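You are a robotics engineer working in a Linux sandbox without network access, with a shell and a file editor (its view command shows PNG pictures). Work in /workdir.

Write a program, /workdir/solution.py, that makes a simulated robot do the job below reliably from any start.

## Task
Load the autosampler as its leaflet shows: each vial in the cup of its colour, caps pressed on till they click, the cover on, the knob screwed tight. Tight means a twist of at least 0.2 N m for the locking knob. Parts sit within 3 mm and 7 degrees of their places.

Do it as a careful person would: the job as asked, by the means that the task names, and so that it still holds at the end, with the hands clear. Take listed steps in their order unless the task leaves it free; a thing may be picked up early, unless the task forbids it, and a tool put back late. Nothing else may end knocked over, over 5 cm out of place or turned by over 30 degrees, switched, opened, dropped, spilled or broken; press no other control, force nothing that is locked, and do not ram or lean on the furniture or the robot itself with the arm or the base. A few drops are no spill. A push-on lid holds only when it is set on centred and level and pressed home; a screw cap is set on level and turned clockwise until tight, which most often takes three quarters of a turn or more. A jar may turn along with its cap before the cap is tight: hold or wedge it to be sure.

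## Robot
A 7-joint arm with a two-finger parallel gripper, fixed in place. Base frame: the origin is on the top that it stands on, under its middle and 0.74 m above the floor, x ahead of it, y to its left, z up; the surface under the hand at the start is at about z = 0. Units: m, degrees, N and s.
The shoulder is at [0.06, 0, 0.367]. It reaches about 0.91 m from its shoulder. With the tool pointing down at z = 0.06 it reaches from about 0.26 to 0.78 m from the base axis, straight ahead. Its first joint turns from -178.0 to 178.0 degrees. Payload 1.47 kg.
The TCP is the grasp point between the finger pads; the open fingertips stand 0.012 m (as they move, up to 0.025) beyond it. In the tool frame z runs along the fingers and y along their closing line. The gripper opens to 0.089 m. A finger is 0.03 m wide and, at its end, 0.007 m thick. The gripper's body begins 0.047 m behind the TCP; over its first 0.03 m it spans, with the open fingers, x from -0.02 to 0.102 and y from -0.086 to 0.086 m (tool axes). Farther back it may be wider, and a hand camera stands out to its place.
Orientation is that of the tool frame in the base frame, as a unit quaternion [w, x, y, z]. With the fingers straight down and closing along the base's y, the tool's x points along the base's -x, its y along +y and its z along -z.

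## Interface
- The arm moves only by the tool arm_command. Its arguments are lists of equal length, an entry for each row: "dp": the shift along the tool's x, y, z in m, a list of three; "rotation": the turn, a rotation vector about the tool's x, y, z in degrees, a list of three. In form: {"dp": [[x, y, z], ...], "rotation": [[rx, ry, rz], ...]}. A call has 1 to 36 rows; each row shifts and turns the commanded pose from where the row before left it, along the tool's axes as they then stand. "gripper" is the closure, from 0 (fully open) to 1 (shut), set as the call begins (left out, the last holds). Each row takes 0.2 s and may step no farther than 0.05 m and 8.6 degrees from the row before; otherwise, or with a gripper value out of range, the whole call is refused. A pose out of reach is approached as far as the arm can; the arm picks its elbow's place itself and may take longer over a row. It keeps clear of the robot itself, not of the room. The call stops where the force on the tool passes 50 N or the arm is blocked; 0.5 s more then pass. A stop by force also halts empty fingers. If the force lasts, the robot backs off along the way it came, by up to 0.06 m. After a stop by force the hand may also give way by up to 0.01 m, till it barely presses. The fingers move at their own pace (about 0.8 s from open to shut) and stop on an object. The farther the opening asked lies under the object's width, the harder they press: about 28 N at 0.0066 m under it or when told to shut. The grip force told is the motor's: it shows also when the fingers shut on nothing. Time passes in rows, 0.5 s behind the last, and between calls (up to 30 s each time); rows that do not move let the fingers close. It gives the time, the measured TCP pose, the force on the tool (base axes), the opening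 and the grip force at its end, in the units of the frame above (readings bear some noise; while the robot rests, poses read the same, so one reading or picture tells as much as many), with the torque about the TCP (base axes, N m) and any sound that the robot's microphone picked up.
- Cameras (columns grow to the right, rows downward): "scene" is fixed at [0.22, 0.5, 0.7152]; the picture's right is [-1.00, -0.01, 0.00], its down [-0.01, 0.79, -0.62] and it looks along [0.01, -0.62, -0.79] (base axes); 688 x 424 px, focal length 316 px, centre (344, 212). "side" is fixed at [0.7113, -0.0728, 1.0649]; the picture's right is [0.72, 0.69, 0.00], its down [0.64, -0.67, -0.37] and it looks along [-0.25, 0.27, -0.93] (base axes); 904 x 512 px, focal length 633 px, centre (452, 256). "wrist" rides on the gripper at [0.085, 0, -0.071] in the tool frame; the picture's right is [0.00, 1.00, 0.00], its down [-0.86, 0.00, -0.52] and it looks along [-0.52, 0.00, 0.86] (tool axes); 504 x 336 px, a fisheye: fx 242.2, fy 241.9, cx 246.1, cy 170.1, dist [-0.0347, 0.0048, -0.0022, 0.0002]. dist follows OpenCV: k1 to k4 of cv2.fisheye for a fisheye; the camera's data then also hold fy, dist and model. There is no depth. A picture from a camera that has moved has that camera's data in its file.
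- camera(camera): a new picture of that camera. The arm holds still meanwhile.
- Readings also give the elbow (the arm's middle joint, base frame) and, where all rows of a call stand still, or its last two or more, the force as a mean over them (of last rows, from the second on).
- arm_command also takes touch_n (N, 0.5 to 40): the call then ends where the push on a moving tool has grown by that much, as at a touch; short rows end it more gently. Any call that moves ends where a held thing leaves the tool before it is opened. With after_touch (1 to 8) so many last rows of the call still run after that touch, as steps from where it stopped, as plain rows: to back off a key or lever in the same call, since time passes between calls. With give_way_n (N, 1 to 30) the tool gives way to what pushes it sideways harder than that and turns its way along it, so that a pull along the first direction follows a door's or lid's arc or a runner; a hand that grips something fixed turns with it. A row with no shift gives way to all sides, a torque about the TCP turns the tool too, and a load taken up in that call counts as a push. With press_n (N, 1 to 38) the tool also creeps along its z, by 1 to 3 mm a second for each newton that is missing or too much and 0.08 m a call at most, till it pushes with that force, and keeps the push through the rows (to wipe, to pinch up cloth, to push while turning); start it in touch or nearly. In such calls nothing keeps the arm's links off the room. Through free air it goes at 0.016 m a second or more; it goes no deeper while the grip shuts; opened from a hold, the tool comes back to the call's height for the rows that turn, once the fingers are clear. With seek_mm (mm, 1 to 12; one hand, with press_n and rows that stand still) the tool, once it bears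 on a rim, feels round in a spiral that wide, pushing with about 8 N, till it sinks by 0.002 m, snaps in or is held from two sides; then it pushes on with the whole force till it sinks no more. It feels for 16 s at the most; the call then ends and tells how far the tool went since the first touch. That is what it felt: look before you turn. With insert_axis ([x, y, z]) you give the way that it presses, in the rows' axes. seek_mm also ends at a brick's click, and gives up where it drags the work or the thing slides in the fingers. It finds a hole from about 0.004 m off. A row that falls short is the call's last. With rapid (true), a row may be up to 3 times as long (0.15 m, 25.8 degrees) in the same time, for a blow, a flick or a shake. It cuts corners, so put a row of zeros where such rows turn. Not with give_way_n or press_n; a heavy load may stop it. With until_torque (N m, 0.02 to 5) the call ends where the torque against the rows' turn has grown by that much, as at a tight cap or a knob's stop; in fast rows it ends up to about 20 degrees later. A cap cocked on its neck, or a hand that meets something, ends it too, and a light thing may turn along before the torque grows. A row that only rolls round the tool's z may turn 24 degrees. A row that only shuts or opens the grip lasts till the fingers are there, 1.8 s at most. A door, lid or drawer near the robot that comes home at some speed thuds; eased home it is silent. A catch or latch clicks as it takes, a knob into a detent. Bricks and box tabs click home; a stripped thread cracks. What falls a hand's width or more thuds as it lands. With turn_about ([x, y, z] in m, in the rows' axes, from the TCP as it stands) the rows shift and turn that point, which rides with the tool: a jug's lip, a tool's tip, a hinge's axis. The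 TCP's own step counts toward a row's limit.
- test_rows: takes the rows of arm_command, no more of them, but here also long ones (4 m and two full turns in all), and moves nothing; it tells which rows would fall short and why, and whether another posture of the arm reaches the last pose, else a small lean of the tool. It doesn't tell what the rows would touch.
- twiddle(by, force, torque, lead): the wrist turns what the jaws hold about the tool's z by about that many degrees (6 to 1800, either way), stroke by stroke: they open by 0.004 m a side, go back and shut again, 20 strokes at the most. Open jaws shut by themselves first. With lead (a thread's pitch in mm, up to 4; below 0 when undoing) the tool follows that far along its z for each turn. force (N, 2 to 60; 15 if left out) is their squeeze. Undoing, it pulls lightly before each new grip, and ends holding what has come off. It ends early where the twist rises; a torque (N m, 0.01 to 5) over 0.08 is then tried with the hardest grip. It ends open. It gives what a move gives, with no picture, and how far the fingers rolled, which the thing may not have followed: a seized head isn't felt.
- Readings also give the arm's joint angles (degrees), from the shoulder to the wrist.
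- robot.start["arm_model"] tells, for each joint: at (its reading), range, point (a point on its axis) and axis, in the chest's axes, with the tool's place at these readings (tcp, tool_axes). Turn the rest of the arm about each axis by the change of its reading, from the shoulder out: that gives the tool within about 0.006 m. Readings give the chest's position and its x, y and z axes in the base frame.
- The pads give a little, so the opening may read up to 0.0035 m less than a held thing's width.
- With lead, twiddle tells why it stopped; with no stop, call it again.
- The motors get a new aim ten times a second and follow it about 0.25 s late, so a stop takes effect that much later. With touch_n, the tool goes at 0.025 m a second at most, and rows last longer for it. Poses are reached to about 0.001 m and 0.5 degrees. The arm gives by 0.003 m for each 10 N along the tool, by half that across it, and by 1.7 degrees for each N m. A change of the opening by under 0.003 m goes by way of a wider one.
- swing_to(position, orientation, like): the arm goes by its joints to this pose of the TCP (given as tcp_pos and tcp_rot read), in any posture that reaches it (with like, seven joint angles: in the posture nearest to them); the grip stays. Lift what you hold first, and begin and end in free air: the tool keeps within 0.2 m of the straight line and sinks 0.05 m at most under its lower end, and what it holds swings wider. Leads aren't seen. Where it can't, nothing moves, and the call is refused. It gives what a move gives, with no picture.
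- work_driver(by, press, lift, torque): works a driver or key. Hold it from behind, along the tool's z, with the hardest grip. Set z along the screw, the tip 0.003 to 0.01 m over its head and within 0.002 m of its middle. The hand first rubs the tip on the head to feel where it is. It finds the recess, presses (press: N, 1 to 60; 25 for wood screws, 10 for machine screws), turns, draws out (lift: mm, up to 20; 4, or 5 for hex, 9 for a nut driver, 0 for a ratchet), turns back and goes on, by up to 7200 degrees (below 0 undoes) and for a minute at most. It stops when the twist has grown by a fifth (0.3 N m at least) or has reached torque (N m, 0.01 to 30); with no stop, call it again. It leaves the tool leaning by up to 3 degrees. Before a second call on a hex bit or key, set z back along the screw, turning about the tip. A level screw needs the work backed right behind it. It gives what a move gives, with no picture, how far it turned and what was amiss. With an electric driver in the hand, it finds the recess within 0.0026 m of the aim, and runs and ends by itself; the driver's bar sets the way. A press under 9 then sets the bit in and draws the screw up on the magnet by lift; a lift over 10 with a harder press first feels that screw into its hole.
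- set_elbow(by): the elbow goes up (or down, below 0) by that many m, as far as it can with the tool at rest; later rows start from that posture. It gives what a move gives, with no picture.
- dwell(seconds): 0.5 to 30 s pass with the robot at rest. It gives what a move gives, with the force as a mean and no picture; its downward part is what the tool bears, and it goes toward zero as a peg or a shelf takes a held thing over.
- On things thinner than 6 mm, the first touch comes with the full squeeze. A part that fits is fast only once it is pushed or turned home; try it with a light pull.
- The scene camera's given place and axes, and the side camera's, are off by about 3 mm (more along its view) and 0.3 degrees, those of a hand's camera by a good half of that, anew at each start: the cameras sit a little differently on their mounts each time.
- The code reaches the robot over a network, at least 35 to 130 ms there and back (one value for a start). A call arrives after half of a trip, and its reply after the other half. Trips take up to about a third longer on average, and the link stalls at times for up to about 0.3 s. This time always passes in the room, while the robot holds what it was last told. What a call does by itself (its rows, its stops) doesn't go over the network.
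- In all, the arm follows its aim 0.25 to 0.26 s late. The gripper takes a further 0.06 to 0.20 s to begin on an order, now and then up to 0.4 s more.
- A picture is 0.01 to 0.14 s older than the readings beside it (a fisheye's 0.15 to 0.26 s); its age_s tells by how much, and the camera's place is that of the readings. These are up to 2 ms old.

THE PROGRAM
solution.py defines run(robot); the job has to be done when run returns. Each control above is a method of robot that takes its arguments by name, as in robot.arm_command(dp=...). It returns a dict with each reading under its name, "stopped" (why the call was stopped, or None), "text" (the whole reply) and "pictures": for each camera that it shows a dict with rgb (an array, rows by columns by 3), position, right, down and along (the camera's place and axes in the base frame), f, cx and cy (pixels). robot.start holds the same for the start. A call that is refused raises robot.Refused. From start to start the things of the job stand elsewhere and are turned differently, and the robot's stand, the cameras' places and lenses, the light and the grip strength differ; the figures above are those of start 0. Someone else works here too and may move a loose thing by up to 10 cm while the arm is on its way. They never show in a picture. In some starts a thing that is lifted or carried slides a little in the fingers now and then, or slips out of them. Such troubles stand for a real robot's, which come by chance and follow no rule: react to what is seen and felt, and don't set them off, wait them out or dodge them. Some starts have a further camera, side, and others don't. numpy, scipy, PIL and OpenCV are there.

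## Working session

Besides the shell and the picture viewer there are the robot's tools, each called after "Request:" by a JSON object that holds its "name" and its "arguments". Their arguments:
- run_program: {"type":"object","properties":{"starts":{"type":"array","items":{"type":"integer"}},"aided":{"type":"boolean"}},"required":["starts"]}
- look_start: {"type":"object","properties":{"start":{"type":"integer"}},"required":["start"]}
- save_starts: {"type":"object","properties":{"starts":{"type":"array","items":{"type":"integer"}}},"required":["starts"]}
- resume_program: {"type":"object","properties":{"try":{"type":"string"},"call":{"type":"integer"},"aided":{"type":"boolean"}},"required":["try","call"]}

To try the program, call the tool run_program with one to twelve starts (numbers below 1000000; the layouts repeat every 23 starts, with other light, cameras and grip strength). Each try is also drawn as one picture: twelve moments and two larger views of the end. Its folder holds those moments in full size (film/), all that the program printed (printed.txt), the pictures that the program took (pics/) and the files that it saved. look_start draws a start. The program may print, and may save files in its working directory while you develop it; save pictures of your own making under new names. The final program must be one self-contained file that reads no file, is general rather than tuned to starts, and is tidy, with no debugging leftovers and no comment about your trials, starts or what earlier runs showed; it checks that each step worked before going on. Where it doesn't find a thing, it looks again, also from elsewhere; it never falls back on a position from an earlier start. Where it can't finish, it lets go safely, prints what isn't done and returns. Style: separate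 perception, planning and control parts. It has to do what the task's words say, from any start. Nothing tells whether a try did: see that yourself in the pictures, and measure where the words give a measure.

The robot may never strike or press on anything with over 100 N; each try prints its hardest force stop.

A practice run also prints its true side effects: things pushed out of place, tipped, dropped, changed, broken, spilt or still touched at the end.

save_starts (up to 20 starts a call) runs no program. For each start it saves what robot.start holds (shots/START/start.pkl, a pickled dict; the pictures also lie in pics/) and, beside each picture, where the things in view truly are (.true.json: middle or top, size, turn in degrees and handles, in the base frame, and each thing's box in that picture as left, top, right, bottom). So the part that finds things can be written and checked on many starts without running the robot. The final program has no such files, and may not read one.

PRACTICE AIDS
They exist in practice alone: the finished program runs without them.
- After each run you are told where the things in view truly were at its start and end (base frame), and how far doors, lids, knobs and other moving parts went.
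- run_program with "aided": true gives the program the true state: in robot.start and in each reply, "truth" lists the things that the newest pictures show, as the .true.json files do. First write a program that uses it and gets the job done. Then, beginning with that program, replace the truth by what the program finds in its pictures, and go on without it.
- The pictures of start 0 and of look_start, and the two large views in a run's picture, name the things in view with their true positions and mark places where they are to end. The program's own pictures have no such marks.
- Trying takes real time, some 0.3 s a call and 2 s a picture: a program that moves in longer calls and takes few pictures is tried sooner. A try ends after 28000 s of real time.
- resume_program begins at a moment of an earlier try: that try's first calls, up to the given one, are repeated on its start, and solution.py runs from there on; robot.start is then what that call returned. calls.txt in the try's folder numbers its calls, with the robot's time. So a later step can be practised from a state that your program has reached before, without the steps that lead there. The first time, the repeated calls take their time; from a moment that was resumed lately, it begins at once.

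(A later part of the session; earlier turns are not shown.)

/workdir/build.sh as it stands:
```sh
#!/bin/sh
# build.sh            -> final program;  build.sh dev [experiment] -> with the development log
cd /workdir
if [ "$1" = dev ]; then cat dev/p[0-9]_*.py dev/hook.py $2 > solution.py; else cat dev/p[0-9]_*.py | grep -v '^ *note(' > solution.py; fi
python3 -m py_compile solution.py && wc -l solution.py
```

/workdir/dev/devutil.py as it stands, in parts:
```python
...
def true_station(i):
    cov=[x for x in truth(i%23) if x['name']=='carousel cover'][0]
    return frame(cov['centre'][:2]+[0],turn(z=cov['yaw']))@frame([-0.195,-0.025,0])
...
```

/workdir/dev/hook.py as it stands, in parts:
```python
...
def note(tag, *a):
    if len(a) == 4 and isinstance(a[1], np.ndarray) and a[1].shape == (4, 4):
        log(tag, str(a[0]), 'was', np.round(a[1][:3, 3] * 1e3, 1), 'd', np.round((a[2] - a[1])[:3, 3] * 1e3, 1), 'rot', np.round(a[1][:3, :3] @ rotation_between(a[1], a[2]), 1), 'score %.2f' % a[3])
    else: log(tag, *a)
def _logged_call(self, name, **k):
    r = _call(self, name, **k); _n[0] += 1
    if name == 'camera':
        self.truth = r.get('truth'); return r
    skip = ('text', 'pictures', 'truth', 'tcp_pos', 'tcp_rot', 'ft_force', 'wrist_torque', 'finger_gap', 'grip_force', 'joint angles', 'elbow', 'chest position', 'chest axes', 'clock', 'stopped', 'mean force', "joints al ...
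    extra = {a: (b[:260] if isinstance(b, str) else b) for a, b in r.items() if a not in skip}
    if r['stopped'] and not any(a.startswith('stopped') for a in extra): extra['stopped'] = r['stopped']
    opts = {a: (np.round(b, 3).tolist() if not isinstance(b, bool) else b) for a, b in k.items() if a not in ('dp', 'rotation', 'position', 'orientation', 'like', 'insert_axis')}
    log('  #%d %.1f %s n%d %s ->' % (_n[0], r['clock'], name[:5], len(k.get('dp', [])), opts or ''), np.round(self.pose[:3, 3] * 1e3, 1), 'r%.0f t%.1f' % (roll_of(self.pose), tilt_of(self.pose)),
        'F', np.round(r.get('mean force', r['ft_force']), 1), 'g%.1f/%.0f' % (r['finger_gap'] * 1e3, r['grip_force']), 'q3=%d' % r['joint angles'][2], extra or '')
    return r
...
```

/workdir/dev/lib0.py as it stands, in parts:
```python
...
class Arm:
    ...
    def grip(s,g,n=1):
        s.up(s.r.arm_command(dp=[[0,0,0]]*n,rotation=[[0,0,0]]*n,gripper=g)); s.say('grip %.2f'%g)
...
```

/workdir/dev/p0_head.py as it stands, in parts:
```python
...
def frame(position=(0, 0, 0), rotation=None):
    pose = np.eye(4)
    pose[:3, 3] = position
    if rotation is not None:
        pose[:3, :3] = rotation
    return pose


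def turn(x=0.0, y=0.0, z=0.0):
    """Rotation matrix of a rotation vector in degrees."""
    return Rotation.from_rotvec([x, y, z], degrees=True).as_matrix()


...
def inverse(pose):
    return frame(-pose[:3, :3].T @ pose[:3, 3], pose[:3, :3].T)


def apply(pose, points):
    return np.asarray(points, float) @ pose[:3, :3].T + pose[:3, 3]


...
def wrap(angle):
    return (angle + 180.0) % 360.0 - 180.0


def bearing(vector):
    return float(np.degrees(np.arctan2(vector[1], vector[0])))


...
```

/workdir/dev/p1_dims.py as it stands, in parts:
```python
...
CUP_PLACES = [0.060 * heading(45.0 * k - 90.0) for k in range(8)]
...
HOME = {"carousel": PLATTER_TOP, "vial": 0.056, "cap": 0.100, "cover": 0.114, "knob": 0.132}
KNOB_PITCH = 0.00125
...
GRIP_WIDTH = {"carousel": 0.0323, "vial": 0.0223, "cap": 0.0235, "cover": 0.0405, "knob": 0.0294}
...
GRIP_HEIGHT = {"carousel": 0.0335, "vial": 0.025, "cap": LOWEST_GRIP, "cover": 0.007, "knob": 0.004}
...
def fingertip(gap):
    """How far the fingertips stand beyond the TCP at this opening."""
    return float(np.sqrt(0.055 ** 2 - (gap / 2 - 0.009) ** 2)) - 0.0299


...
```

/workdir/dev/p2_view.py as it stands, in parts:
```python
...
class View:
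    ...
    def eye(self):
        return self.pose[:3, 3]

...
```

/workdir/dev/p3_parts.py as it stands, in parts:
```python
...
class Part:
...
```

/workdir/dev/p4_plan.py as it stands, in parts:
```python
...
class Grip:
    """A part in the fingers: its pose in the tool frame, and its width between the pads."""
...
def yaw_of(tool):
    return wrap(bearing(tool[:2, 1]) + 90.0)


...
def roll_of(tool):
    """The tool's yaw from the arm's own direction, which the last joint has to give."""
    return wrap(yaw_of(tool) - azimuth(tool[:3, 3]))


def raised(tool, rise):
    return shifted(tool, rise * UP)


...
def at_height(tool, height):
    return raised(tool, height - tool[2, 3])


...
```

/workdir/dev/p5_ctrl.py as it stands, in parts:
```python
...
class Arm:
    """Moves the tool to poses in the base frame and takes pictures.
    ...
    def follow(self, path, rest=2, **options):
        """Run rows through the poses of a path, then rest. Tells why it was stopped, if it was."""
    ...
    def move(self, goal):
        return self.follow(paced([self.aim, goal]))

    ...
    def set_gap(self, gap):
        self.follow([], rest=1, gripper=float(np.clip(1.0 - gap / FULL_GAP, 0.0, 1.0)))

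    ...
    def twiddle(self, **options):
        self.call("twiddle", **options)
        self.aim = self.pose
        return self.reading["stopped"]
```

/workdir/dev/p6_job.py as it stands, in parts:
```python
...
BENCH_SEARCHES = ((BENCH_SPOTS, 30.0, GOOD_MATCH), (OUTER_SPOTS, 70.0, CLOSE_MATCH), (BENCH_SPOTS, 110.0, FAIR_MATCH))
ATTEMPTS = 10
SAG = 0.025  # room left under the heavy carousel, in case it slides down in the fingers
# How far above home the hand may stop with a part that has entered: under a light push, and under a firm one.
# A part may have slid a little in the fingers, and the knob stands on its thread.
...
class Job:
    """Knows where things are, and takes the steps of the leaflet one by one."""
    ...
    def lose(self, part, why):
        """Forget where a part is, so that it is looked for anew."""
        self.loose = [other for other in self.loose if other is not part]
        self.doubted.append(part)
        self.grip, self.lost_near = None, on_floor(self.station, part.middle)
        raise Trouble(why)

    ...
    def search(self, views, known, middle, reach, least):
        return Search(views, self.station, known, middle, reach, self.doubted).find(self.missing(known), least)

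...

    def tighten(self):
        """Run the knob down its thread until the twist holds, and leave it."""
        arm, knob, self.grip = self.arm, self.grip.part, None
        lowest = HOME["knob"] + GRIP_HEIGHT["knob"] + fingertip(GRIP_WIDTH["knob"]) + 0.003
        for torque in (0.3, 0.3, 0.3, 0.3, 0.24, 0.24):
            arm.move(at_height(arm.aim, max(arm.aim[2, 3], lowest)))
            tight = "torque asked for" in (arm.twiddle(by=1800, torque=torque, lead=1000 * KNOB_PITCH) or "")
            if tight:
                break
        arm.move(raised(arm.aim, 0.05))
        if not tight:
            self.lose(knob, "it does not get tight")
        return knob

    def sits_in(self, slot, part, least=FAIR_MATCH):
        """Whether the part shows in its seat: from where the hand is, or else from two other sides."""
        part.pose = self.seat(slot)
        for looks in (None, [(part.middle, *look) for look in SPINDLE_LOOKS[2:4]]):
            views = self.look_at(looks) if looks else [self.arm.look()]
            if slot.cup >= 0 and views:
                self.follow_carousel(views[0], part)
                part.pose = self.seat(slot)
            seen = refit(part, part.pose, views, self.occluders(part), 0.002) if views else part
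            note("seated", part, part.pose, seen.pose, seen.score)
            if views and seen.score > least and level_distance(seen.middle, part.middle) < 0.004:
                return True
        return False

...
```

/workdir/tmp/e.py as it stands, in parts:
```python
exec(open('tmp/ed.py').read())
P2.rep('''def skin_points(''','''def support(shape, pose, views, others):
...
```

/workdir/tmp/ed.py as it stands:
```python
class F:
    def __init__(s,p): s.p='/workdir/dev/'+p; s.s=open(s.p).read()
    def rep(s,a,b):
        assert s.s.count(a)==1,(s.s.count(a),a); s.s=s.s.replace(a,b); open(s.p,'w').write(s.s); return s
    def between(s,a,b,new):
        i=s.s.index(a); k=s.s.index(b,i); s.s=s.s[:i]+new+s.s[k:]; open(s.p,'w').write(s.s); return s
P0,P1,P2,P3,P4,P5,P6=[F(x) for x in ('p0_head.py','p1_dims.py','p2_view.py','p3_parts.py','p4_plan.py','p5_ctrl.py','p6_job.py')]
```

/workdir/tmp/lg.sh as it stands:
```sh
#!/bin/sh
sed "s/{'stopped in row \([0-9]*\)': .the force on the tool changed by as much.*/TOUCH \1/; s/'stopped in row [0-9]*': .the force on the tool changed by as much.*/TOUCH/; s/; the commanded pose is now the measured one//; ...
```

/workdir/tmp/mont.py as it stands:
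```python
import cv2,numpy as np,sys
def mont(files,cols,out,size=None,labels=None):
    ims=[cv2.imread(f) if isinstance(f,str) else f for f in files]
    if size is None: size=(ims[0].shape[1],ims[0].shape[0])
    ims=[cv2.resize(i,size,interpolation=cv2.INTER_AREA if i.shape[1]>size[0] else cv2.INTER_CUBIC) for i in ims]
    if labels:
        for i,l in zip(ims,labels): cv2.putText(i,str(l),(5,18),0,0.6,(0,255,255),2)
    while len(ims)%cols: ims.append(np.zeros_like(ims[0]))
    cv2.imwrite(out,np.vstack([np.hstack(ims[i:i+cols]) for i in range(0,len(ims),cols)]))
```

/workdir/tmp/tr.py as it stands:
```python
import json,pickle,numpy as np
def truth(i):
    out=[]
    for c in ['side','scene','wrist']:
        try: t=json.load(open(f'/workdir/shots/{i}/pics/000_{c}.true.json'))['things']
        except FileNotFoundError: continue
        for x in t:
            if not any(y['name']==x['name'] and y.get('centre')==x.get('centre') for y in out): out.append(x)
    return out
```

```bash
cd /workdir && grep -c heard runs/017_start0/log.txt; cat runs/017_start0/printed.txt | head; for d in runs/033_* runs/02[4-9]_*; do [ -f $d/log.txt ] && echo -n "$(grep -o 'g2[23]\.[0-9]/[0-9]*' $d/log.txt | cut -d/ -f2 | sort -n | awk '{a[NR]=$1} END{print a[int(NR/2)]}') "; done; echo; python3 - <<'E'
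exec(open('tmp/ed.py').read())
P5.rep('''        self.aim = self.pose
        return self.reading["stopped"]
''','''        self.aim = self.pose
        return self.reading["stopped"]

    def wind(self, torque, step=2.0, most=40.0):
        """Turn what stands between the open fingers clockwise, step by step, until it bears a torque at rest.

        Ends open, and gives the most that it bore.
        """
        opening, borne = self.gap, 0.0
        self.move(self.aim @ frame(rotation=turn(z=-most)))
        self.set_gap(0.0)
        for _ in np.arange(0.0, most, step):
            self.follow([self.aim @ frame(rotation=turn(z=step))], rest=1)
            borne = max(borne, self.reading["wrist_torque"][2])
            if borne >= torque:
                break
        self.set_gap(opening)
        return borne
''')
P6.between('    def tighten(self):','    def sits_in','''    def tighten(self):
        """Run the knob down its thread, turn it tight, and leave it.

        The twist that ends a run is a passing peak, so tightness is judged by what the knob bears at rest.
        """
        arm, knob, self.grip = self.arm, self.grip.part, None
        lowest = HOME["knob"] + GRIP_HEIGHT["knob"] + fingertip(GRIP_WIDTH["knob"]) + 0.003
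        borne = 0.0
        for _ in range(7):
            arm.move(at_height(arm.aim, max(arm.aim[2, 3], lowest)))
            if "torque asked for" in (arm.twiddle(by=1800, torque=TIGHT_ENOUGH, lead=1000 * KNOB_PITCH) or ""):
                borne = arm.wind(FIRMLY_TIGHT)
                note("borne", borne)
            if borne >= TIGHT_ENOUGH:
                break
        arm.move(raised(arm.aim, 0.05))
        if borne < TIGHT_ENOUGH:
            self.lose(knob, "it does not get tight")
        return knob

''')
P6.rep('''ATTEMPTS = 10
''','''ATTEMPTS = 10
TIGHT_ENOUGH, FIRMLY_TIGHT = 0.25, 0.31  # N m on the knob: the least that passes, and the aim; 0.2 is asked for
''')
s=open('dev/hook.py').read()
s=s.replace("'g%.1f/%.0f' %","'Tz%.2f' % r['wrist_torque'][2] if r['finger_gap'] > 0.027 and r['grip_force'] > 20 else '', 'g%.1f/%.0f' %")
open('dev/hook.py','w').write(s)
E
cat > dev/e14.py <<'E'

# ---- experiment: tighten from a resumed moment, then measure the knob by undoing it
def undo_curve(arm):
    arm.move(at_height(arm.aim, 0.1635) @ frame(rotation=turn(z=30.0 if roll_of(arm.aim) > -60 else 0.0)))
    arm.set_gap(0.0); y0 = yaw_of(arm.pose); out = []
    for k in range(20):
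        arm.follow([arm.aim @ frame(rotation=turn(z=-z)) for z in (1.0, 2.0, 3.0)], rest=0)
        out.append('%.0f:%.2f' % (wrap(yaw_of(arm.pose) - y0), -arm.reading['wrist_torque'][2]))
    print('undo', ' '.join(out)); arm.set_gap(0.044)
def run(robot):
    global Kinematics
    Kinematics = lambda start: None
    job = Job.__new__(Job); job.arm = arm = Arm(robot)
    for extra in (0, 1):
        job.grip = Grip(Part("knob", np.eye(4)), np.eye(4), 0.03)
        job.tighten()
        if extra:
            arm.move(at_height(arm.aim, 0.1635))
            print('overturned', [arm.wind(9.0) for _ in range(3)], arm.sounds)
        undo_curve(arm)
E
sh build.sh dev dev/e14.py; sh tmp/lg.sh runs/033_start311 150 | tail -13 | head -6
```

```text
0
28 20 28 28 28 27 27 28 28 28 28 28             28 26 28 24 28 27 28 25 28 25 28 28 9 14 10 11 13 12 28  25 28 26 28 24 27 28 25 28 28 28 28 28 
2001 solution.py
 before 0.61
 #347 754.7 n4 -> [511.3 -16.9 177.2] r2 t0.3 F [ 0.3 0.3 -0.2] g29.6/28 q3=0 {'stops so far': 2}
 #348 756.3 n10 {'touch_n': 3.0} -> [511.7 -17.5 168.5] r2 t0.3 F [-0.1 0.2 0.7] g29.6/28 q3=0 {'stops so far': 2, TOUCH
 #349 757.5 n3 -> [511.7 -17.5 168.5] r2 t0.3 F [ 0.2 -0.3 0.4] g29.6/28 q3=0 {'stops so far': 2}
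 #350 819.7 twidd n0 {'by': 1800, 'torque': 0.3, 'lead': 1.25} -> [511.4 -17.4 164.6] r-158 t0.6 F [-0. -0.1 0. ] g44.3/0 q3=-20 {'stops so far': 2, '
 #351 820.9 n3 -> [511.4 -17.4 164.6] r-158 t0.6 F [ 0. -0. -0.4] g44.3/0 q3=-20 {'stops so far': 2}
```

Request:
{"name": "resume_program", "arguments": {"try": "033_start311", "call": 349}}

```text
start 311: the program ran to its end; ended at 1094 s after 140 calls; force stops 0; side effects: none; picture: runs/039_start311/film.png
truly, at the start (base frame, m): vial carousel middle [0.693, 0.136, 0.039], turned 49.0 degrees; blank vial middle [0.457, 0.092, 0.032], turned 47.0 degrees; standard vial middle [0.382, 0.287, 0.026], turned -69.0 degrees; autosampler vial middle [0.313, 0.191, 0.026], turned -20.0 degrees; autosampler vial middle [0.55, 0.116, 0.032], turned -20.0 degrees; autosampler vial middle [0.438, 0.13, 0.032], turned -22.0 degrees; autosampler vial middle [0.576, 0.245, 0.032], turned -58.0 degrees; autosampler vial middle [0.371, 0.2, 0.026], turned -64.0 degrees; standard vial middle [0.554, 0.394, 0.026], turned -21.0 degrees; carousel cover middle [0.392, -0.173, 0.015], turned -135.0 degrees; snap cap middle [0.321, -0.287, 0.012], turned -10.0 degrees; snap cap middle [0.388, 0.093, 0.012], turned 115.0 degrees; snap cap middle [0.363, 0.055, 0.012], turned -68.0 degrees; snap cap middle [0.267, -0.018, 0.012], turned 148.0 degrees; snap cap middle [0.325, -0.379, 0.006], turned 28.0 degrees; snap cap middle [0.273, 0.133, 0.006], turned -117.0 degrees
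truly, at the end (base frame, m): vial carousel middle [0.513, -0.018, 0.081], turned -134.0 degrees; blank vial middle [0.47, 0.024, 0.082], turned 87.0 degrees; standard vial middle [0.453, -0.018, 0.082], turned -113.0 degrees; autosampler vial middle [0.471, -0.061, 0.082], turned -50.0 degrees; autosampler vial middle [0.514, -0.078, 0.082], turned -63.0 degrees; autosampler vial middle [0.556, -0.06, 0.082], turned -51.0 degrees; autosampler vial middle [0.573, -0.017, 0.082], turned -87.0 degrees; autosampler vial middle [0.555, 0.025, 0.082], turned -86.0 degrees; standard vial middle [0.512, 0.042, 0.082], turned -5.0 degrees; carousel cover middle [0.512, -0.017, 0.123], turned -135.0 degrees; snap cap middle [0.47, 0.024, 0.106], turned 127.0 degrees; snap cap middle [0.453, -0.018, 0.106], turned 64.0 degrees; snap cap middle [0.471, -0.061, 0.106], turned -67.0 degrees; snap cap middle [0.514, -0.078, 0.106], turned 148.0 degrees; snap cap middle [0.555, 0.025, 0.106], turned 88.0 degrees; snap cap middle [0.556, -0.06, 0.106], turned -154.0 degrees
undo 2:0.25 5:0.26 8:0.26 12:0.26 15:0.22 17:0.18 20:0.22 24:0.12 27:0.18 30:0.09 33:0.06 35:0.01 39:0.05 42:0.03 45:0.04 48:0.01 51:0.02 54:0.01 57:0.05 60:0.01
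overturned [0.35, 0.39, 0.4] []
undo 3:0.28 5:0.15 9:0.13 12:0.17 15:0.17 18:0.09 20:0.32 23:0.44 26:0.34 30:0.27 33:0.22 35:0.27 38:0.40 41:0.38 44:0.24 47:0.23 51:0.27 54:0.13 57:0.14 60:0.13
```

```bash
cd /workdir && sh build.sh; sh tmp/lg.sh runs/039_start311 200 | cut -c1-200 | head -40; sh tmp/lg.sh runs/039_start311 200 | grep -o 'Tz[-0-9.]*\|borne.*\|twidd\|heard.*' | tr '\n' ' '
```

```text
1935 solution.py
 #1 758.7 n3 -> [512.4 -17.7 168.4] r2 t0.3 F [0.1 0.1 0.3] Tz-0.08 g29.6/28 q3=0 {'stops so far': 2}
 #2 820.6 twidd n0 {'by': 1800, 'torque': 0.25, 'lead': 1.25} -> [512.9 -17.7 164.6] r-159 t0.7 F [-0.1 0. 0.2] g44.5/0 q3=-20 {'stops so far': 2, 'fingers rolled': 1060.0, 'strokes': 7}
 #3 821.8 n3 -> [512.9 -17.7 164.6] r-159 t0.7 F [-0.1 -0. 0. ] g44.5/0 q3=-20 {'stops so far': 2}
 #4 882.7 twidd n0 {'by': 1800, 'torque': 0.25, 'lead': 1.25} -> [513.2 -18.2 162.6] r161 t0.3 F [-0.4 -0. 0. ] g44.5/0 q3=-60 {'stops so far': 2, 'fingers rolled': 940.0, 'strokes': 6}
 #5 883.9 n3 -> [512.9 -18.4 163.7] r161 t0.3 F [-0.1 0.1 -0.1] g44.5/0 q3=-62 {'stops so far': 2}
 #6 908.9 twidd n0 {'by': 1800, 'torque': 0.25, 'lead': 1.25} -> [512.3 -18. 162.5] r-137 t0.8 F [-0.2 0.2 0.1] g44.5/0 q3=-45 {'stops so far': 2, 'fingers rolled': 145.0, 'strokes': 3, 'stopped': 'th
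 #7 913.1 n18 -> [512.3 -17.8 162.9] r-98 t0.8 F [0.2 0.5 0.2] g44.5/0 q3=-38 {'stops so far': 2}
 #8 914.3 n1 {'gripper': 1.0} -> [512.7 -17.9 162.9] r-97 t0.8 F [ 0.7 -0.2 -0.1] Tz-0.05 g29.7/28 q3=-37 {'stops so far': 2}
 #9 915.3 n2 -> [512.7 -17.9 162.9] r-99 t0.8 F [-0.6 0.2 0.9] Tz0.20 g29.7/28 q3=-38 {'stops so far': 2}
 #10 916.3 n2 -> [512.7 -17.8 162.9] r-101 t0.9 F [0.1 0.2 0.7] Tz0.23 g29.7/28 q3=-38 {'stops so far': 2}
 #11 917.3 n2 -> [512.7 -17.9 162.9] r-103 t0.8 F [ 0.3 -0.3 0.2] Tz0.32 g29.7/28 q3=-38 {'stops so far': 2}
 #12 918.5 n1 {'gripper': 0.5} -> [512.7 -17.9 162.8] r-103 t0.8 F [ 0.1 0. -0.2] g44.4/0 q3=-38 {'stops so far': 2}
borne 0.32
 #13 921.0 n10 -> [512.3 -18.1 213. ] r-103 t0.8 F [-0.1 0.1 -0. ] g44.4/0 q3=-41 {'stops so far': 2}
 #14 923.6 n10 -> [512.3 -18. 163.1] r-103 t0.8 F [-0. -0.2 0. ] g44.4/0 q3=-38 {'stops so far': 2}
 #15 925.3 n1 {'gripper': 1.0} -> [512.6 -18. 163.3] r-103 t0.8 F [ 0.4 -0.4 0.2] Tz-0.01 g29.5/27 q3=-38 {'stops so far': 2}
 #16 926.5 n3 -> [512.6 -18. 163.3] r-101 t0.6 F [ 2.7 -1.1 0. ] Tz-0.25 g29.5/29 q3=-37 {'stops so far': 2}
 #17 927.7 n3 -> [512.5 -18.4 163.3] r-98 t0.7 F [ 0.7 0.8 -0.2] Tz-0.26 g29.5/28 q3=-37 {'stops so far': 2}
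 #18 928.9 n3 -> [512.6 -18.4 163.3] r-95 t0.5 F [ 2.8 -2.2 -0.2] Tz-0.26 g29.3/28 q3=-36 {'stops so far': 2}
 #19 930.1 n3 -> [512.7 -18.2 163.3] r-92 t0.6 F [ 3.2 -2. 0.2] Tz-0.26 g29.3/28 q3=-36 {'stops so far': 2}
 #20 931.3 n3 -> [512.7 -18.2 163.3] r-89 t0.7 F [ 3.3 -2.1 -0.8] Tz-0.22 g29.3/27 q3=-35 {'stops so far': 2}
 #21 932.5 n3 -> [512.8 -18.2 163.3] r-86 t0.6 F [ 2.4 -2.2 -1.2] Tz-0.18 g29.3/28 q3=-35 {'stops so far': 2}
 #22 933.7 n3 -> [512.8 -18.2 163.3] r-83 t0.6 F [-0.3 -0.9 0.4] Tz-0.22 g29.3/28 q3=-34 {'stops so far': 2}
 #23 934.9 n3 -> [512.8 -18.7 163.2] r-80 t0.4 F [ 1.8 -2.2 0. ] Tz-0.12 g29.3/28 q3=-34 {'stops so far': 2}
 #24 936.1 n3 -> [512.8 -18.6 163.2] r-77 t0.6 F [ 2. -1.9 -0.2] Tz-0.18 g29.3/28 q3=-33 {'stops so far': 2}
 #25 937.3 n3 -> [512.9 -18.6 163.2] r-73 t0.5 F [ 2.9 -2.4 -0.3] Tz-0.09 g29.3/28 q3=-33 {'stops so far': 2}
 #26 938.5 n3 -> [512.9 -18.5 163.2] r-71 t0.5 F [ 3. -2.8 -0.2] Tz-0.06 g29.3/28 q3=-32 {'stops so far': 2}
 #27 939.6 n3 -> [512.9 -18.5 163.2] r-68 t0.5 F [ 2.4 -2.5 0.8] Tz-0.01 g29.3/28 q3=-32 {'stops so far': 2}
 #28 940.8 n3 -> [513. -18.5 163.2] r-65 t0.3 F [ 0.4 -0.4 -0.2] Tz-0.05 g29.3/28 q3=-31 {'stops so far': 2}
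 #29 942.0 n3 -> [513. -18.4 163.2] r-62 t0.4 F [3. 0. 1.] Tz-0.03 g29.3/28 q3=-31 {'stops so far': 2}
 #30 943.2 n3 -> [513. -18.4 163.1] r-59 t0.1 F [ 2.8 -1.9 0.2] Tz-0.04 g29.3/28 q3=-30 {'stops so far': 2}
 #31 944.4 n3 -> [513. -18.3 163.2] r-55 t0.2 F [ 2. -1.3 -0.6] Tz-0.01 g29.3/28 q3=-30 {'stops so far': 2}
 #32 945.6 n3 -> [513. -18.4 163.1] r-52 t-0.1 F [ 1.9 -0.3 0.1] Tz-0.02 g29.3/28 q3=-29 {'stops so far': 2}
 #33 946.8 n3 -> [513. -18.3 163.2] r-49 t-0.1 F [2.3 1.1 0.1] Tz-0.01 g29.3/28 q3=-29 {'stops so far': 2}
 #34 948.0 n3 -> [512.9 -18.3 163.2] r-46 t0.1 F [ 4.4 0. -0.3] Tz-0.05 g29.3/28 q3=-28 {'stops so far': 2}
 #35 949.2 n3 -> [512.9 -18.3 163.2] r-43 t0.1 F [3.4 2.3 0. ] Tz-0.01 g29.3/28 q3=-28 {'stops so far': 2}
 #36 950.4 n1 {'gripper': 0.506} -> [512.3 -18.7 163.2] r-43 t0.1 F [ 0.6 0.6 -0.2] g43.7/0 q3=-28 {'stops so far': 2}
 #37 951.5 n3 -> [512.3 -18.7 163.1] r-43 t0.1 F [ 0. -0.2 -0.3] g43.7/0 q3=-28 {'stops so far': 2}
 #38 966.8 twidd n0 {'by': 1800, 'torque': 0.25, 'lead': 1.25} -> [512.7 -17.7 163.5] r-45 t-0.4 F [0.2 0.1 0.2] g44.4/0 q3=-26 {'stops so far': 2, 'fingers rolled': 61.0, 'strokes': 2, 'stopped': 'th
 #39 971.0 n18 -> [512.9 -17.8 163.5] r-5 t-1.1 F [-0. -0.1 0.3] g44.4/0 q3=-20 {'stops so far': 2}
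Tz-0.08 twidd twidd twidd Tz-0.05 Tz0.20 Tz0.23 Tz0.32 borne 0.32 Tz-0.01 Tz-0.25 Tz-0.26 Tz-0.26 Tz-0.26 Tz-0.22 Tz-0.18 Tz-0.22 Tz-0.12 Tz-0.18 Tz-0.09 Tz-0.06 Tz-0.01 Tz-0.05 Tz-0.03 Tz-0.04 Tz-0.01 Tz-0.02 Tz-0.01 Tz-0.05 Tz-0.01 twidd Tz-0.01 Tz0.26 Tz0.28 Tz0.22 Tz0.30 Tz0.37 borne 0.37 Tz-0.02 Tz0.23 Tz0.18 Tz0.20 Tz0.21 Tz0.35 Tz0.25 Tz0.30 Tz0.26 Tz0.23 Tz0.25 Tz0.22 Tz0.16 Tz0.06 Tz0.11 Tz0.00 Tz0.07 Tz0.14 Tz0.19 Tz0.31 Tz0.27 Tz0.10 Tz0.24 Tz0.26 Tz0.29 Tz0.14 Tz0.39 Tz0.37 Tz0.32 Tz0.23 Tz0.26 Tz0.29 Tz0.25 Tz0.21 Tz0.06 Tz0.02 Tz0.08 Tz0.11 Tz0.17 Tz0.16 Tz0.20 Tz0.14 Tz0.03 Tz0.33 Tz0.22 Tz0.23 Tz0.32 Tz0.36 Tz0.40 Tz0.30 Tz0.37 Tz0.29 Tz0.32 Tz0.26 Tz0.14 Tz0.24 Tz0.10 Tz0.02 Tz-0.01 Tz0.19 Tz0.07 Tz0.15 Tz0.17 Tz0.03 Tz-0.28 Tz-0.15 Tz-0.13 Tz-0.17 Tz-0.17 Tz-0.09 Tz-0.32 Tz-0.44 Tz-0.34 Tz-0.27 Tz-0.22 Tz-0.27 Tz-0.40 Tz-0.38 Tz-0.24 Tz-0.23 Tz-0.27 Tz-0.13 Tz-0.14 Tz-0.13 
```

```bash
cd /workdir; tail -3 solution.py; python3 - <<'E'
import glob,re,numpy as np,collections
G=collections.defaultdict(list)
for f in sorted(glob.glob('runs/0*/log.txt')):
    s=int(f.split('start')[1].split('/')[0])
    g=[int(m) for m in re.findall(r"'gripper': 1.0\} ->.*? g(?:2[2-9]|3\d|4\d)\.\d/(\d+)",open(f).read())]
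    if len(g)>3: G[s].append((f[5:8],int(np.median(g))))
print(sorted((min(x[1] for x in v),s,v[-1][0]) for s,v in G.items()))
E
sh tmp/lg.sh runs/033_start304 230 | tail -13
```

```text
    except (Trouble, Hopeless) as reason:
        print(f"Stopped, as {reason}. Not done:", ", ".join(str(slot) for slot in SLOTS if slot not in job.fitted))
    job.withdraw()
[(20, 304, '033'), (21, 68, '021'), (22, 49, '021'), (23, 7, '020'), (24, 103, '030'), (25, 107, '030'), (25, 109, '027'), (26, 3, '020'), (26, 52, '021'), (26, 101, '028'), (27, 105, '030'), (27, 308, '033'), (27, 309, '033'), (28, 0, '019'), (28, 1, '031'), (28, 2, '031'), (28, 4, '031'), (28, 5, '020'), (28, 47, '030'), (28, 48, '028'), (28, 54, '021'), (28, 56, '021'), (28, 58, '021'), (28, 62, '021'), (28, 67, '021'), (28, 100, '030'), (28, 102, '028'), (28, 104, '027'), (28, 106, '028'), (28, 108, '028'), (28, 110, '028'), (28, 111, '028'), (28, 200, '030'), (28, 303, '033'), (28, 305, '033'), (28, 306, '033'), (28, 307, '033'), (28, 310, '033'), (28, 311, '039'), (28, 312, '033'), (28, 313, '033'), (28, 314, '033')]
 before 0.41
 #348 732.5 n3 -> [450.1 374.5 177.5] r1 t0.2 F [ 0. -0.2 -0.2] g29.6/20 q3=35 
 #349 734.2 n10 {'touch_n': 3.0} -> [450.3 374.5 169.1] r1 t0.2 F [ 0. -0.2 1.2] g29.6/20 q3=35 TOUCH 5
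 #350 735.4 n3 -> [450.3 374.5 169.1] r1 t0.2 F [0.1 0.1 0.1] g29.6/20 q3=35 
 #351 798.1 twidd n0 {'by': 1800, 'torque': 0.3, 'lead': 1.25} -> [449.5 373.6 165.5] r171 t0.1 F [-0. 0. 0.1] g44.3/0 q3=-29 {'fingers rolled': 1090.0, 'strokes': 7}
 #352 799.2 n3 -> [449.5 373.6 165.4] r171 t0.1 F [ 0. -0.2 -0.2] g44.3/0 q3=-29 
 #353 859.0 twidd n0 {'by': 1800, 'torque': 0.3, 'lead': 1.25} -> [450.4 374.3 162.8] r171 t-0.1 F [ 0. 0. -0.1] g44.3/0 q3=-30 {'fingers rolled': 900.0, 'strokes': 6}
 #354 860.1 n3 -> [450. 374.1 163.9] r171 t-0.1 F [ 0.1 0. -0. ] g44.3/0 q3=-30 
 #355 884.2 twidd n0 {'by': 1800, 'torque': 0.3, 'lead': 1.25} -> [449.7 374.3 163.5] r-131 t0.2 F [-0. -0. 0.1] g44.3/0 q3=-17 {'fingers rolled': 135.0, 'strokes': 3, 'stopped': 'the twist at the wrist rose to the torque asked fo
 #356 886.8 n10 -> [450.3 374.7 214. ] r-131 t0.2 F [-0.1 -0.2 0.1] g44.3/0 q3=-18 
 #357 picture 100 rerr [-0.7 -0.9 -0.1] pose-aim [-0.2 0. 0.2]
seated orange knob was [449.5 374.2 132. ] d [-0.3 -0.2 0. ] rot [0. 0. 0.] score 0.85
 #358 889.2 n9 -> [449.6 375.2 253.4] r-131 t0.2 F [-0.2 0.2 -0.2] g44.3/0 q3=-18 
```

```bash
cd /workdir && sh build.sh dev dev/e14.py
```

```text
2001 solution.py
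```

Request:
{"name": "resume_program", "arguments": {"try": "033_start304", "call": 350}}

```text
start 304: the program ran to its end; ended at 1074 s after 145 calls; force stops 0; side effects: none; picture: runs/040_start304/film.png
truly, at the start (base frame, m): vial carousel middle [0.229, 0.405, 0.039], turned 80.0 degrees; blank vial middle [0.505, 0.219, 0.032], turned 170.0 degrees; standard vial middle [0.384, 0.207, 0.032], turned -10.0 degrees; autosampler vial middle [0.26, 0.266, 0.032], turned -129.0 degrees; autosampler vial middle [0.34, 0.129, 0.026], turned 145.0 degrees; autosampler vial middle [0.274, 0.217, 0.032], turned -171.0 degrees; autosampler vial middle [0.308, 0.279, 0.032], turned -15.0 degrees; autosampler vial middle [0.375, 0.052, 0.026], turned 157.0 degrees; standard vial middle [0.412, 0.263, 0.032], turned 21.0 degrees; carousel cover middle [0.645, 0.4, 0.015], turned 0.0 degrees; snap cap middle [0.503, 0.108, 0.006], turned 98.0 degrees; snap cap middle [0.727, 0.065, 0.006], turned 84.0 degrees; snap cap middle [0.457, 0.223, 0.012], turned 156.0 degrees; snap cap middle [0.549, 0.129, 0.006], turned -14.0 degrees; snap cap middle [0.807, 0.123, 0.006], turned 59.0 degrees; snap cap middle [0.392, 0.114, 0.006], turned -128.0 degrees
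truly, at the end (base frame, m): vial carousel middle [0.45, 0.374, 0.081], turned 0.0 degrees; blank vial middle [0.45, 0.315, 0.082], turned 176.0 degrees; standard vial middle [0.408, 0.332, 0.082], turned -9.0 degrees; autosampler vial middle [0.51, 0.374, 0.082], turned -145.0 degrees; autosampler vial middle [0.492, 0.416, 0.082], turned 161.0 degrees; autosampler vial middle [0.449, 0.435, 0.082], turned -163.0 degrees; autosampler vial middle [0.408, 0.417, 0.082], turned -52.0 degrees; autosampler vial middle [0.39, 0.375, 0.082], turned -166.0 degrees; standard vial middle [0.492, 0.332, 0.082], turned 116.0 degrees; carousel cover middle [0.45, 0.376, 0.123], turned 0.0 degrees; snap cap middle [0.45, 0.315, 0.106], turned 120.0 degrees; snap cap middle [0.408, 0.332, 0.106], turned 100.0 degrees; snap cap middle [0.51, 0.374, 0.106], turned 162.0 degrees; snap cap middle [0.45, 0.435, 0.106], turned 24.0 degrees; snap cap middle [0.39, 0.375, 0.106], turned 104.0 degrees; snap cap middle [0.408, 0.417, 0.106], turned -99.0 degrees
undo 2:0.27 6:0.26 8:0.20 11:0.26 15:0.22 18:0.16 21:0.16 24:0.11 27:0.07 29:0.07 33:0.04 36:0.02 39:0.01 42:0.03 45:0.04 48:0.03 51:-0.00 54:0.04 57:0.01 60:-0.00
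overturned [0.35, 0.38, 0.35] []
undo 3:0.21 6:0.19 9:0.11 12:0.20 15:0.28 17:0.17 21:0.31 24:0.39 27:0.37 30:0.27 33:0.30 35:0.34 38:0.39 42:0.25 44:0.27 47:0.24 51:0.15 54:0.16 57:0.13 60:0.26
```

```bash
cd /workdir && sh build.sh; D=$(ls -d runs/*_start304 | tail -1); sh tmp/lg.sh $D 300 | grep -o "Tz[-0-9.]*\|borne.*\|'fingers rolled.*\|heard.*" | tr '\n' ' '
```

```text
1935 solution.py
Tz0.02 'fingers rolled': 1090.0, 'strokes': 7} 'fingers rolled': 900.0, 'strokes': 6} 'fingers rolled': 134.0, 'strokes': 3, 'stopped': 'the twist at the wrist rose to the torque asked for'} Tz0.02 borne 0.36 Tz-0.22 Tz-0.04 Tz-0.02 Tz-0.03 Tz0.00 'fingers rolled': 47.0, 'strokes': 2, 'stopped': 'the twist at the wrist rose to the torque asked for'} Tz-0.01 Tz0.29 Tz0.28 borne 0.36 Tz0.35 Tz0.26 Tz0.15 Tz0.13 Tz0.21 Tz0.24 Tz0.19 Tz0.29 Tz0.15 Tz0.26 Tz0.17 Tz0.27 Tz0.23 Tz0.17 Tz-0.04 Tz-0.34 Tz-0.39 Tz-0.16 
```

```bash
cd /workdir && cat > tmp/k3.py <<'E'
exec(open('/workdir/dev/devutil.py').read())
import re
for d in sorted(glob.glob('runs/033_*')):
    s=int(d.split('start')[1]); S=true_station(s); L=open(d+'/log.txt').read()
    car=re.findall(r'^(carousel carousel.*|picked carousel.*|held carousel.*|hover carousel.*)$',L,re.M)
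    ys=[]
    seats=re.findall(r'^SLOT \w+ (\w+) at cup (\d)|^seated .*? was \[([^\]]*)\]',L,re.M); cup=None
    for kind,k,p in seats:
        if k: cup=int(k)-1
        elif cup is not None:
            p=apply(inverse(S),np.array(p.split(),float)/1e3)
            if np.hypot(*p[:2])>0.03: ys.append(wrap(bearing(p)-bearing(CUP_PLACES[cup])))
    print(s,' | '.join(c.split()[0]+' '+re.search(r'rot \[([^\]]*)\]',c).group(1).split()[2] for c in car),' yaw:',np.round(ys,1))
E
OMP_NUM_THREADS=1 python3 tmp/k3.py; sh tmp/lg.sh runs/033_start306 200 | sed -n '/SLOT carousel/,/SLOT brown vial at cup 2/p' | cut -c1-190
```

```text
303 hover 0. | picked 0.1 | held -0.1 | carousel -0.1  yaw: [ 1.4  1.5  1.7  1.2 -0.5 -0.5  0.1  0.3  1.3  1.4  1.   0.2 -0.8 -1.   0.   0.3]
304 hover 0. | picked 0. | held 0. | carousel 0.3  yaw: [0.3 0.2 0.4 1.2 1.6 1.5 1.  0.3 0.1 0.3 0.5 0.1 1.1 1.3 1.1 0.3]
305 hover 0.1 | picked -0. | held -0.1 | carousel -0.  yaw: [-1.2 -0.2  1.3  2.3  2.7  2.5  2.   1.6  0.8  0.4  0.9  2.1  2.7  2.6  3.1  0.9]
306 hover 0.1 | picked 0.1 | held 0.1 | carousel -0.1  yaw: [-1.2 -0.2  2.   2.9  2.7  1.8  1.1  0.1 -0.1  0.8  1.5  2.4  2.3  1.5  2.   0.9]
307 hover -0. | picked 0.1 | held 0. | carousel 0.  yaw: [-1.  -0.8  0.9  1.7  2.6  3.3  2.9  2.   1.5  0.8  0.8  1.7  2.3  3.4  3.3  2. ]
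308 hover 0.1 | picked 0.1 | held -0.1 | carousel 1.  yaw: [ 0.8 -0.6 -0.5  0.1  0.9  1.4  1.7  1.6  1.1  0.4  0.2  0.5  0.9  1.   1.9  1.4]
309 hover -0. | picked -0.2 | held 0. | carousel 0.3  yaw: [ 1.4  0.9 -0.3 -0.1  0.1  1.   1.2  1.   1.   0.5  0.  -0.3 -0.2  0.2  1.1  1.2]
310 hover -0. | picked -0.3 | held -0.1 | carousel 0.4  yaw: [-1.5 -0.2  2.2  3.1  2.9  1.8  0.4 -0.7 -1.2 -0.4  1.   1.9  1.6  1.1  0.  -1.2]
311 hover 0. | picked 0. | held -0. | carousel -0.1  yaw: [-0.4  0.1  1.4  1.2  1.4  1.2  1.1  0.7  1.   1.1  1.1  1.1  0.8  0.9  0.7  1. ]
312 hover 0. | picked -0. | held -0. | carousel 0.2  yaw: [-1.3 -0.5  1.2  2.5  3.3  2.7  1.7 -0.2 -0.8  0.1  0.9  1.3  1.3  0.8 -0.3 -0.9]
313 hover -0. | picked 0.1 | held 0.3 | carousel -0.  yaw: [ 0.  -0.9 -1.5 -1.8 -0.6 -0.4 -0.3 -0.5 -0.3 -1.1 -1.2 -1.7  0.   0.8  1.5  1.3]
314 hover 0.1 | picked -0. | held 0.1 | carousel -0.  yaw: [0.6 1.1 1.9 1.7 1.5 1.  0.9 1.2 2.  2.4 2.3 1.9 1.  0.5 1.4 1.8]
SLOT carousel
 #34 111.3 n1 {'gripper': 0.446} -> [ 127.6 -261.8 241.1] r-56 t-0.3 F [-0.1 0.2 -0.1] g48.6/0 q3=-13 
 #35 117.4 n27 -> [ 706.2 -250. 134.9] r-1 t0.0 F [ 0.2 0.4 -0.2] g48.6/0 q3=5 
 #36 picture 17 rerr [ 0.6 -0.4 -0. ] pose-aim [0.1 0.1 0.1]
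hover carousel was [ 706. -250.2 6. ] d [-0.5 -0.2 0. ] rot [0. 0. 0.1] score 0.85
 #37 119.5 n7 -> [ 705.7 -250. 109.5] r-1 t0.2 F [-0. -0.2 -0.3] g48.6/0 q3=4 
 #38 122.6 n13 {'touch_n': 4.0} -> [ 705. -251.8 64.3] r-1 t0.2 F [ 0.4 0.2 -0.2] g48.6/0 q3=4 
 #39 123.7 n3 {'touch_n': 4.0} -> [ 705.9 -250.5 64.4] r-1 t-0.5 F [-0.2 -0.2 0.1] g48.6/0 q3=4 
 #40 124.9 n1 {'gripper': 1.0} -> [ 706. -250.5 64.4] r-1 t-0.5 F [ 0.1 0.2 -0. ] g31.1/28 q3=4 
 #41 picture 18 rerr [ 1.1 -0.2 -0.2] pose-aim [ 0.9 0.1 -0. ]
picked carousel was [ 705.5 -250.4 6. ] d [ 0.2 -0. -0. ] rot [-0. -0. 0.1] score 0.79
 #42 131.6 n29 -> [ 502.8 -223.2 212. ] r4 t-0.5 F [ 0.2 -0.2 -2.6] g31.1/28 q3=5 
 #43 picture 19 rerr [ 0.8 -0.2 0. ] pose-aim [-0.1 0.4 0.6]
held carousel was [-0.3 0.4 58.2] d [-0.2 0. 0.2] rot [ 0. -0.3 0.1] score 0.73
 before 0.73
 #44 133.9 n4 -> [ 501.4 -224.8 206.1] r4 t-0.5 F [ 0.1 0. -2.8] g31.1/28 q3=5 
 #45 141.7 n36 {'touch_n': 3.0} -> [ 500.7 -225.4 115.5] r4 t-0.4 F [ 0.4 -0.3 -2.2] g31.1/28 q3=4 
 #46 143.4 n8 {'touch_n': 3.0} -> [ 500.7 -224.9 106.5] r4 t-0.4 F [ 0.1 0.8 -2.5] g31.1/28 q3=4 TOUCH 6
 #47 144.5 n1 {'gripper': 0.525} -> [ 500.8 -225. 106.6] r5 t-0.3 F [-0.2 -0.1 -0.6] g42.0/0 q3=4 
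 #48 146.9 n9 -> [ 501.1 -225.2 151.5] r5 t-0.3 F [ 0.3 -0. 0.5] g42.0/0 q3=4 
 #49 picture 20 rerr [ 1.1 -0.2 0.1] pose-aim [ 0.2 -0.1 0.1]
seated carousel was [ 500.8 -225.1 48. ] d [-0.4 -0. 0. ] rot [ 0. 0. -0.1] score 0.75
 #50 151.7 n20 -> [ 509.6 -251.5 206.2] r-43 t-20.3 F [ 0.2 -0.1 0.1] g42.0/0 q3=-1 
 #51 picture 21 rerr [ 1. -0.4 -0. ] pose-aim [-0.1 -0.1 -0.2]
 #52 156.8 n22 -> [ 464.1 -237.5 204.6] r48 t9.7 F [ 0.2 -0.2 -0.1] g42.0/0 q3=7 
 #53 picture 22 rerr [ 1. -0. -0.1] pose-aim [0. 0.3 0.1]
carousel carousel was [ 500.8 -225.1 48. ] d [0. 0. 0.] rot [ 0. 0. -0.1] score 0.81
SLOT white vial at cup 1
 #54 158.2 n1 {'gripper': 0.558} -> [ 464.1 -237.1 204.4] r48 t9.7 F [ 0.1 0.1 -0.1] g39.0/0 q3=7 
 #55 162.4 n18 -> [702.1 -46.5 125.2] r-3 t0.1 F [ 0.2 -0.1 -0. ] g39.0/0 q3=4 
 #56 picture 23 rerr [ 1.3 -0.2 0.1] pose-aim [0.1 0. 0.1]
hover white vial was [703.1 -47.3 6. ] d [-0.7 -0.2 0. ] rot [0. 0. 0.] score 0.70
 #57 164.4 n7 -> [703.5 -48.8 102.3] r-3 t0.1 F [-0.2 0.1 -0.1] g39.0/0 q3=4 
 #58 167.6 n13 {'touch_n': 4.0} -> [702.9 -46.5 57.2] r-3 t-0.0 F [-0.2 -0.1 0.1] g39.0/0 q3=3 
 #59 168.8 n3 {'touch_n': 4.0} -> [702.1 -47.7 55.6] r-3 t-0.0 F [ 0.4 -0.2 -0.1] g39.0/0 q3=3 
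 #60 169.9 n1 {'gripper': 1.0} -> [702.2 -47.5 55.7] r-3 t-0.0 F [ 0. -0. 0.] g21.7/28 q3=3 
 #61 picture 24 rerr [1.3 0.1 0.1] pose-aim [-0.1 0.4 -0.2]
picked white vial was [702.4 -47.6 6. ] d [ 0.1 0.4 -0. ] rot [ 0. 0. 172.4] score 0.63
 #62 175.8 n25 -> [ 500.6 -164. 133.9] r-10 t0.3 F [ 0. 0.2 -0.1] g21.7/28 q3=-2 
 #63 picture 25 rerr [ 0.7 -0.4 0.1] pose-aim [-0.6 -0.3 0. ]
held white vial was [ 0.2 0.1 49.7] d [-0.2 0.3 -0.4] rot [ 0. -0.2 -0. ] score 0.56
 before 0.54
 #64 177.3 n4 -> [ 500.3 -165.9 129.3] r-9 t-0.2 F [ 0.3 0.2 -0.1] g21.7/28 q3=-2 
 #65 178.8 n13 {'touch_n': 3.0} -> [ 500.7 -166.8 123.7] r-9 t-0.2 F [ 0.3 -0.2 0.1] g21.7/28 q3=-2 TOUCH 5
 #66 181.3 n11 {'touch_n': 6.0} -> [ 500.6 -166.3 105.9] r-9 t-0.2 F [-0.4 0.5 0. ] g21.7/28 q3=-2 TOUCH 10
 #67 182.4 n1 {'gripper': 0.637} -> [ 500.6 -166.3 105.8] r-9 t-0.2 F [-0.1 0. -0.1] g32.4/0 q3=-2 
 #68 184.8 n9 -> [ 500.3 -166.5 150.2] r-9 t-0.2 F [-0.2 -0.1 0.3] g32.4/0 q3=-2 
 #69 picture 26 rerr [ 1.2 -0.3 -0.1] pose-aim [ 0.4 0. -0.4]
seated white vial was [ 501.2 -165.8 56. ] d [-0.1 -0.5 0. ] rot [0. 0. 0.] score 0.49
SLOT brown vial at cup 2
```

```bash
cd /workdir && cat > tmp/k3.py <<'E'
exec(open('/workdir/dev/devutil.py').read())
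import re
T=dict(zip(range(303,315),(0,0,2,2,2,1,0,0,1,0,0,2)))
for d in sorted(glob.glob('runs/033_*')):
    s=int(d.split('start')[1]); S=true_station(s); L=open(d+'/log.txt').read()
    S[:2,3]=np.array(re.search(r'^carousel carousel was \[([^\]]*)\]',L,re.M).group(1).split(),float)[:2]/1e3
    ys=[]
    seats=re.findall(r'^SLOT \w+ (\w+) at cup (\d)|^seated .*? was \[([^\]]*)\]',L,re.M); cup=None
    for kind,k,p in seats:
        if k: cup=int(k)-1
        elif cup is not None:
            p=apply(inverse(S),np.array(p.split(),float)/1e3)
            if np.hypot(*p[:2])>0.03: ys.append(wrap(bearing(p)-bearing(CUP_PLACES[cup])))
    print(s,'true',T[s],' yaw:',np.round(ys,1))
E
OMP_NUM_THREADS=1 python3 tmp/k3.py; ls start0/pics
```

```text
303 true 0  yaw: [ 0.3  0.9  1.8  2.   0.6  0.1  0.  -0.5  0.2  0.7  1.2  1.   0.2 -0.3 -0.1 -0.5]
304 true 0  yaw: [0.8 1.1 1.1 1.4 1.1 0.6 0.3 0.1 0.6 1.2 1.3 0.3 0.6 0.4 0.4 0.1]
305 true 2  yaw: [-0.3  1.   2.1  2.3  1.8  1.3  1.2  1.6  1.6  1.6  1.8  2.1  1.8  1.4  2.3  0.9]
306 true 2  yaw: [-0.4  0.3  1.9  2.3  2.   1.3  1.2  0.7  0.7  1.3  1.3  1.8  1.5  1.1  2.1  1.5]
307 true 2  yaw: [-0.4  0.3  1.9  2.   2.   2.2  2.   1.7  2.1  1.9  1.8  1.9  1.7  2.3  2.4  1.7]
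308 true 1  yaw: [ 0.3 -0.3  0.6  1.3  1.4  1.1  0.7  0.5  0.6  0.8  1.3  1.7  1.4  0.7  0.9  0.3]
309 true 0  yaw: [0.7 0.7 0.1 0.8 0.9 1.3 0.8 0.2 0.3 0.2 0.4 0.5 0.6 0.5 0.7 0.3]
310 true 0  yaw: [-0.4  0.3  1.8  2.   1.9  1.3  0.8  0.3 -0.1  0.1  0.6  0.9  0.5  0.6  0.4 -0.2]
311 true 1  yaw: [-0.8  0.4  2.2  2.   1.7  0.8  0.3 -0.1  0.7  1.5  1.9  1.9  1.1  0.6 -0.1  0.2]
312 true 0  yaw: [-0.3  0.1  1.   1.6  2.3  2.1  1.9  0.7  0.2  0.7  0.7  0.5  0.3  0.2 -0.1 -0.1]
313 true 0  yaw: [ 0.3  0.3 -0.2 -1.  -0.9 -1.6 -1.6 -1.3  0.   0.1  0.1 -0.9 -0.3 -0.4  0.2  0.6]
314 true 2  yaw: [0.2 0.4 1.3 1.6 1.9 1.7 1.4 1.4 1.6 1.7 1.7 1.8 1.4 1.1 2.  1.9]
000_scene.json
000_scene.png
000_side.json
000_side.png
000_wrist.json
000_wrist.png
```

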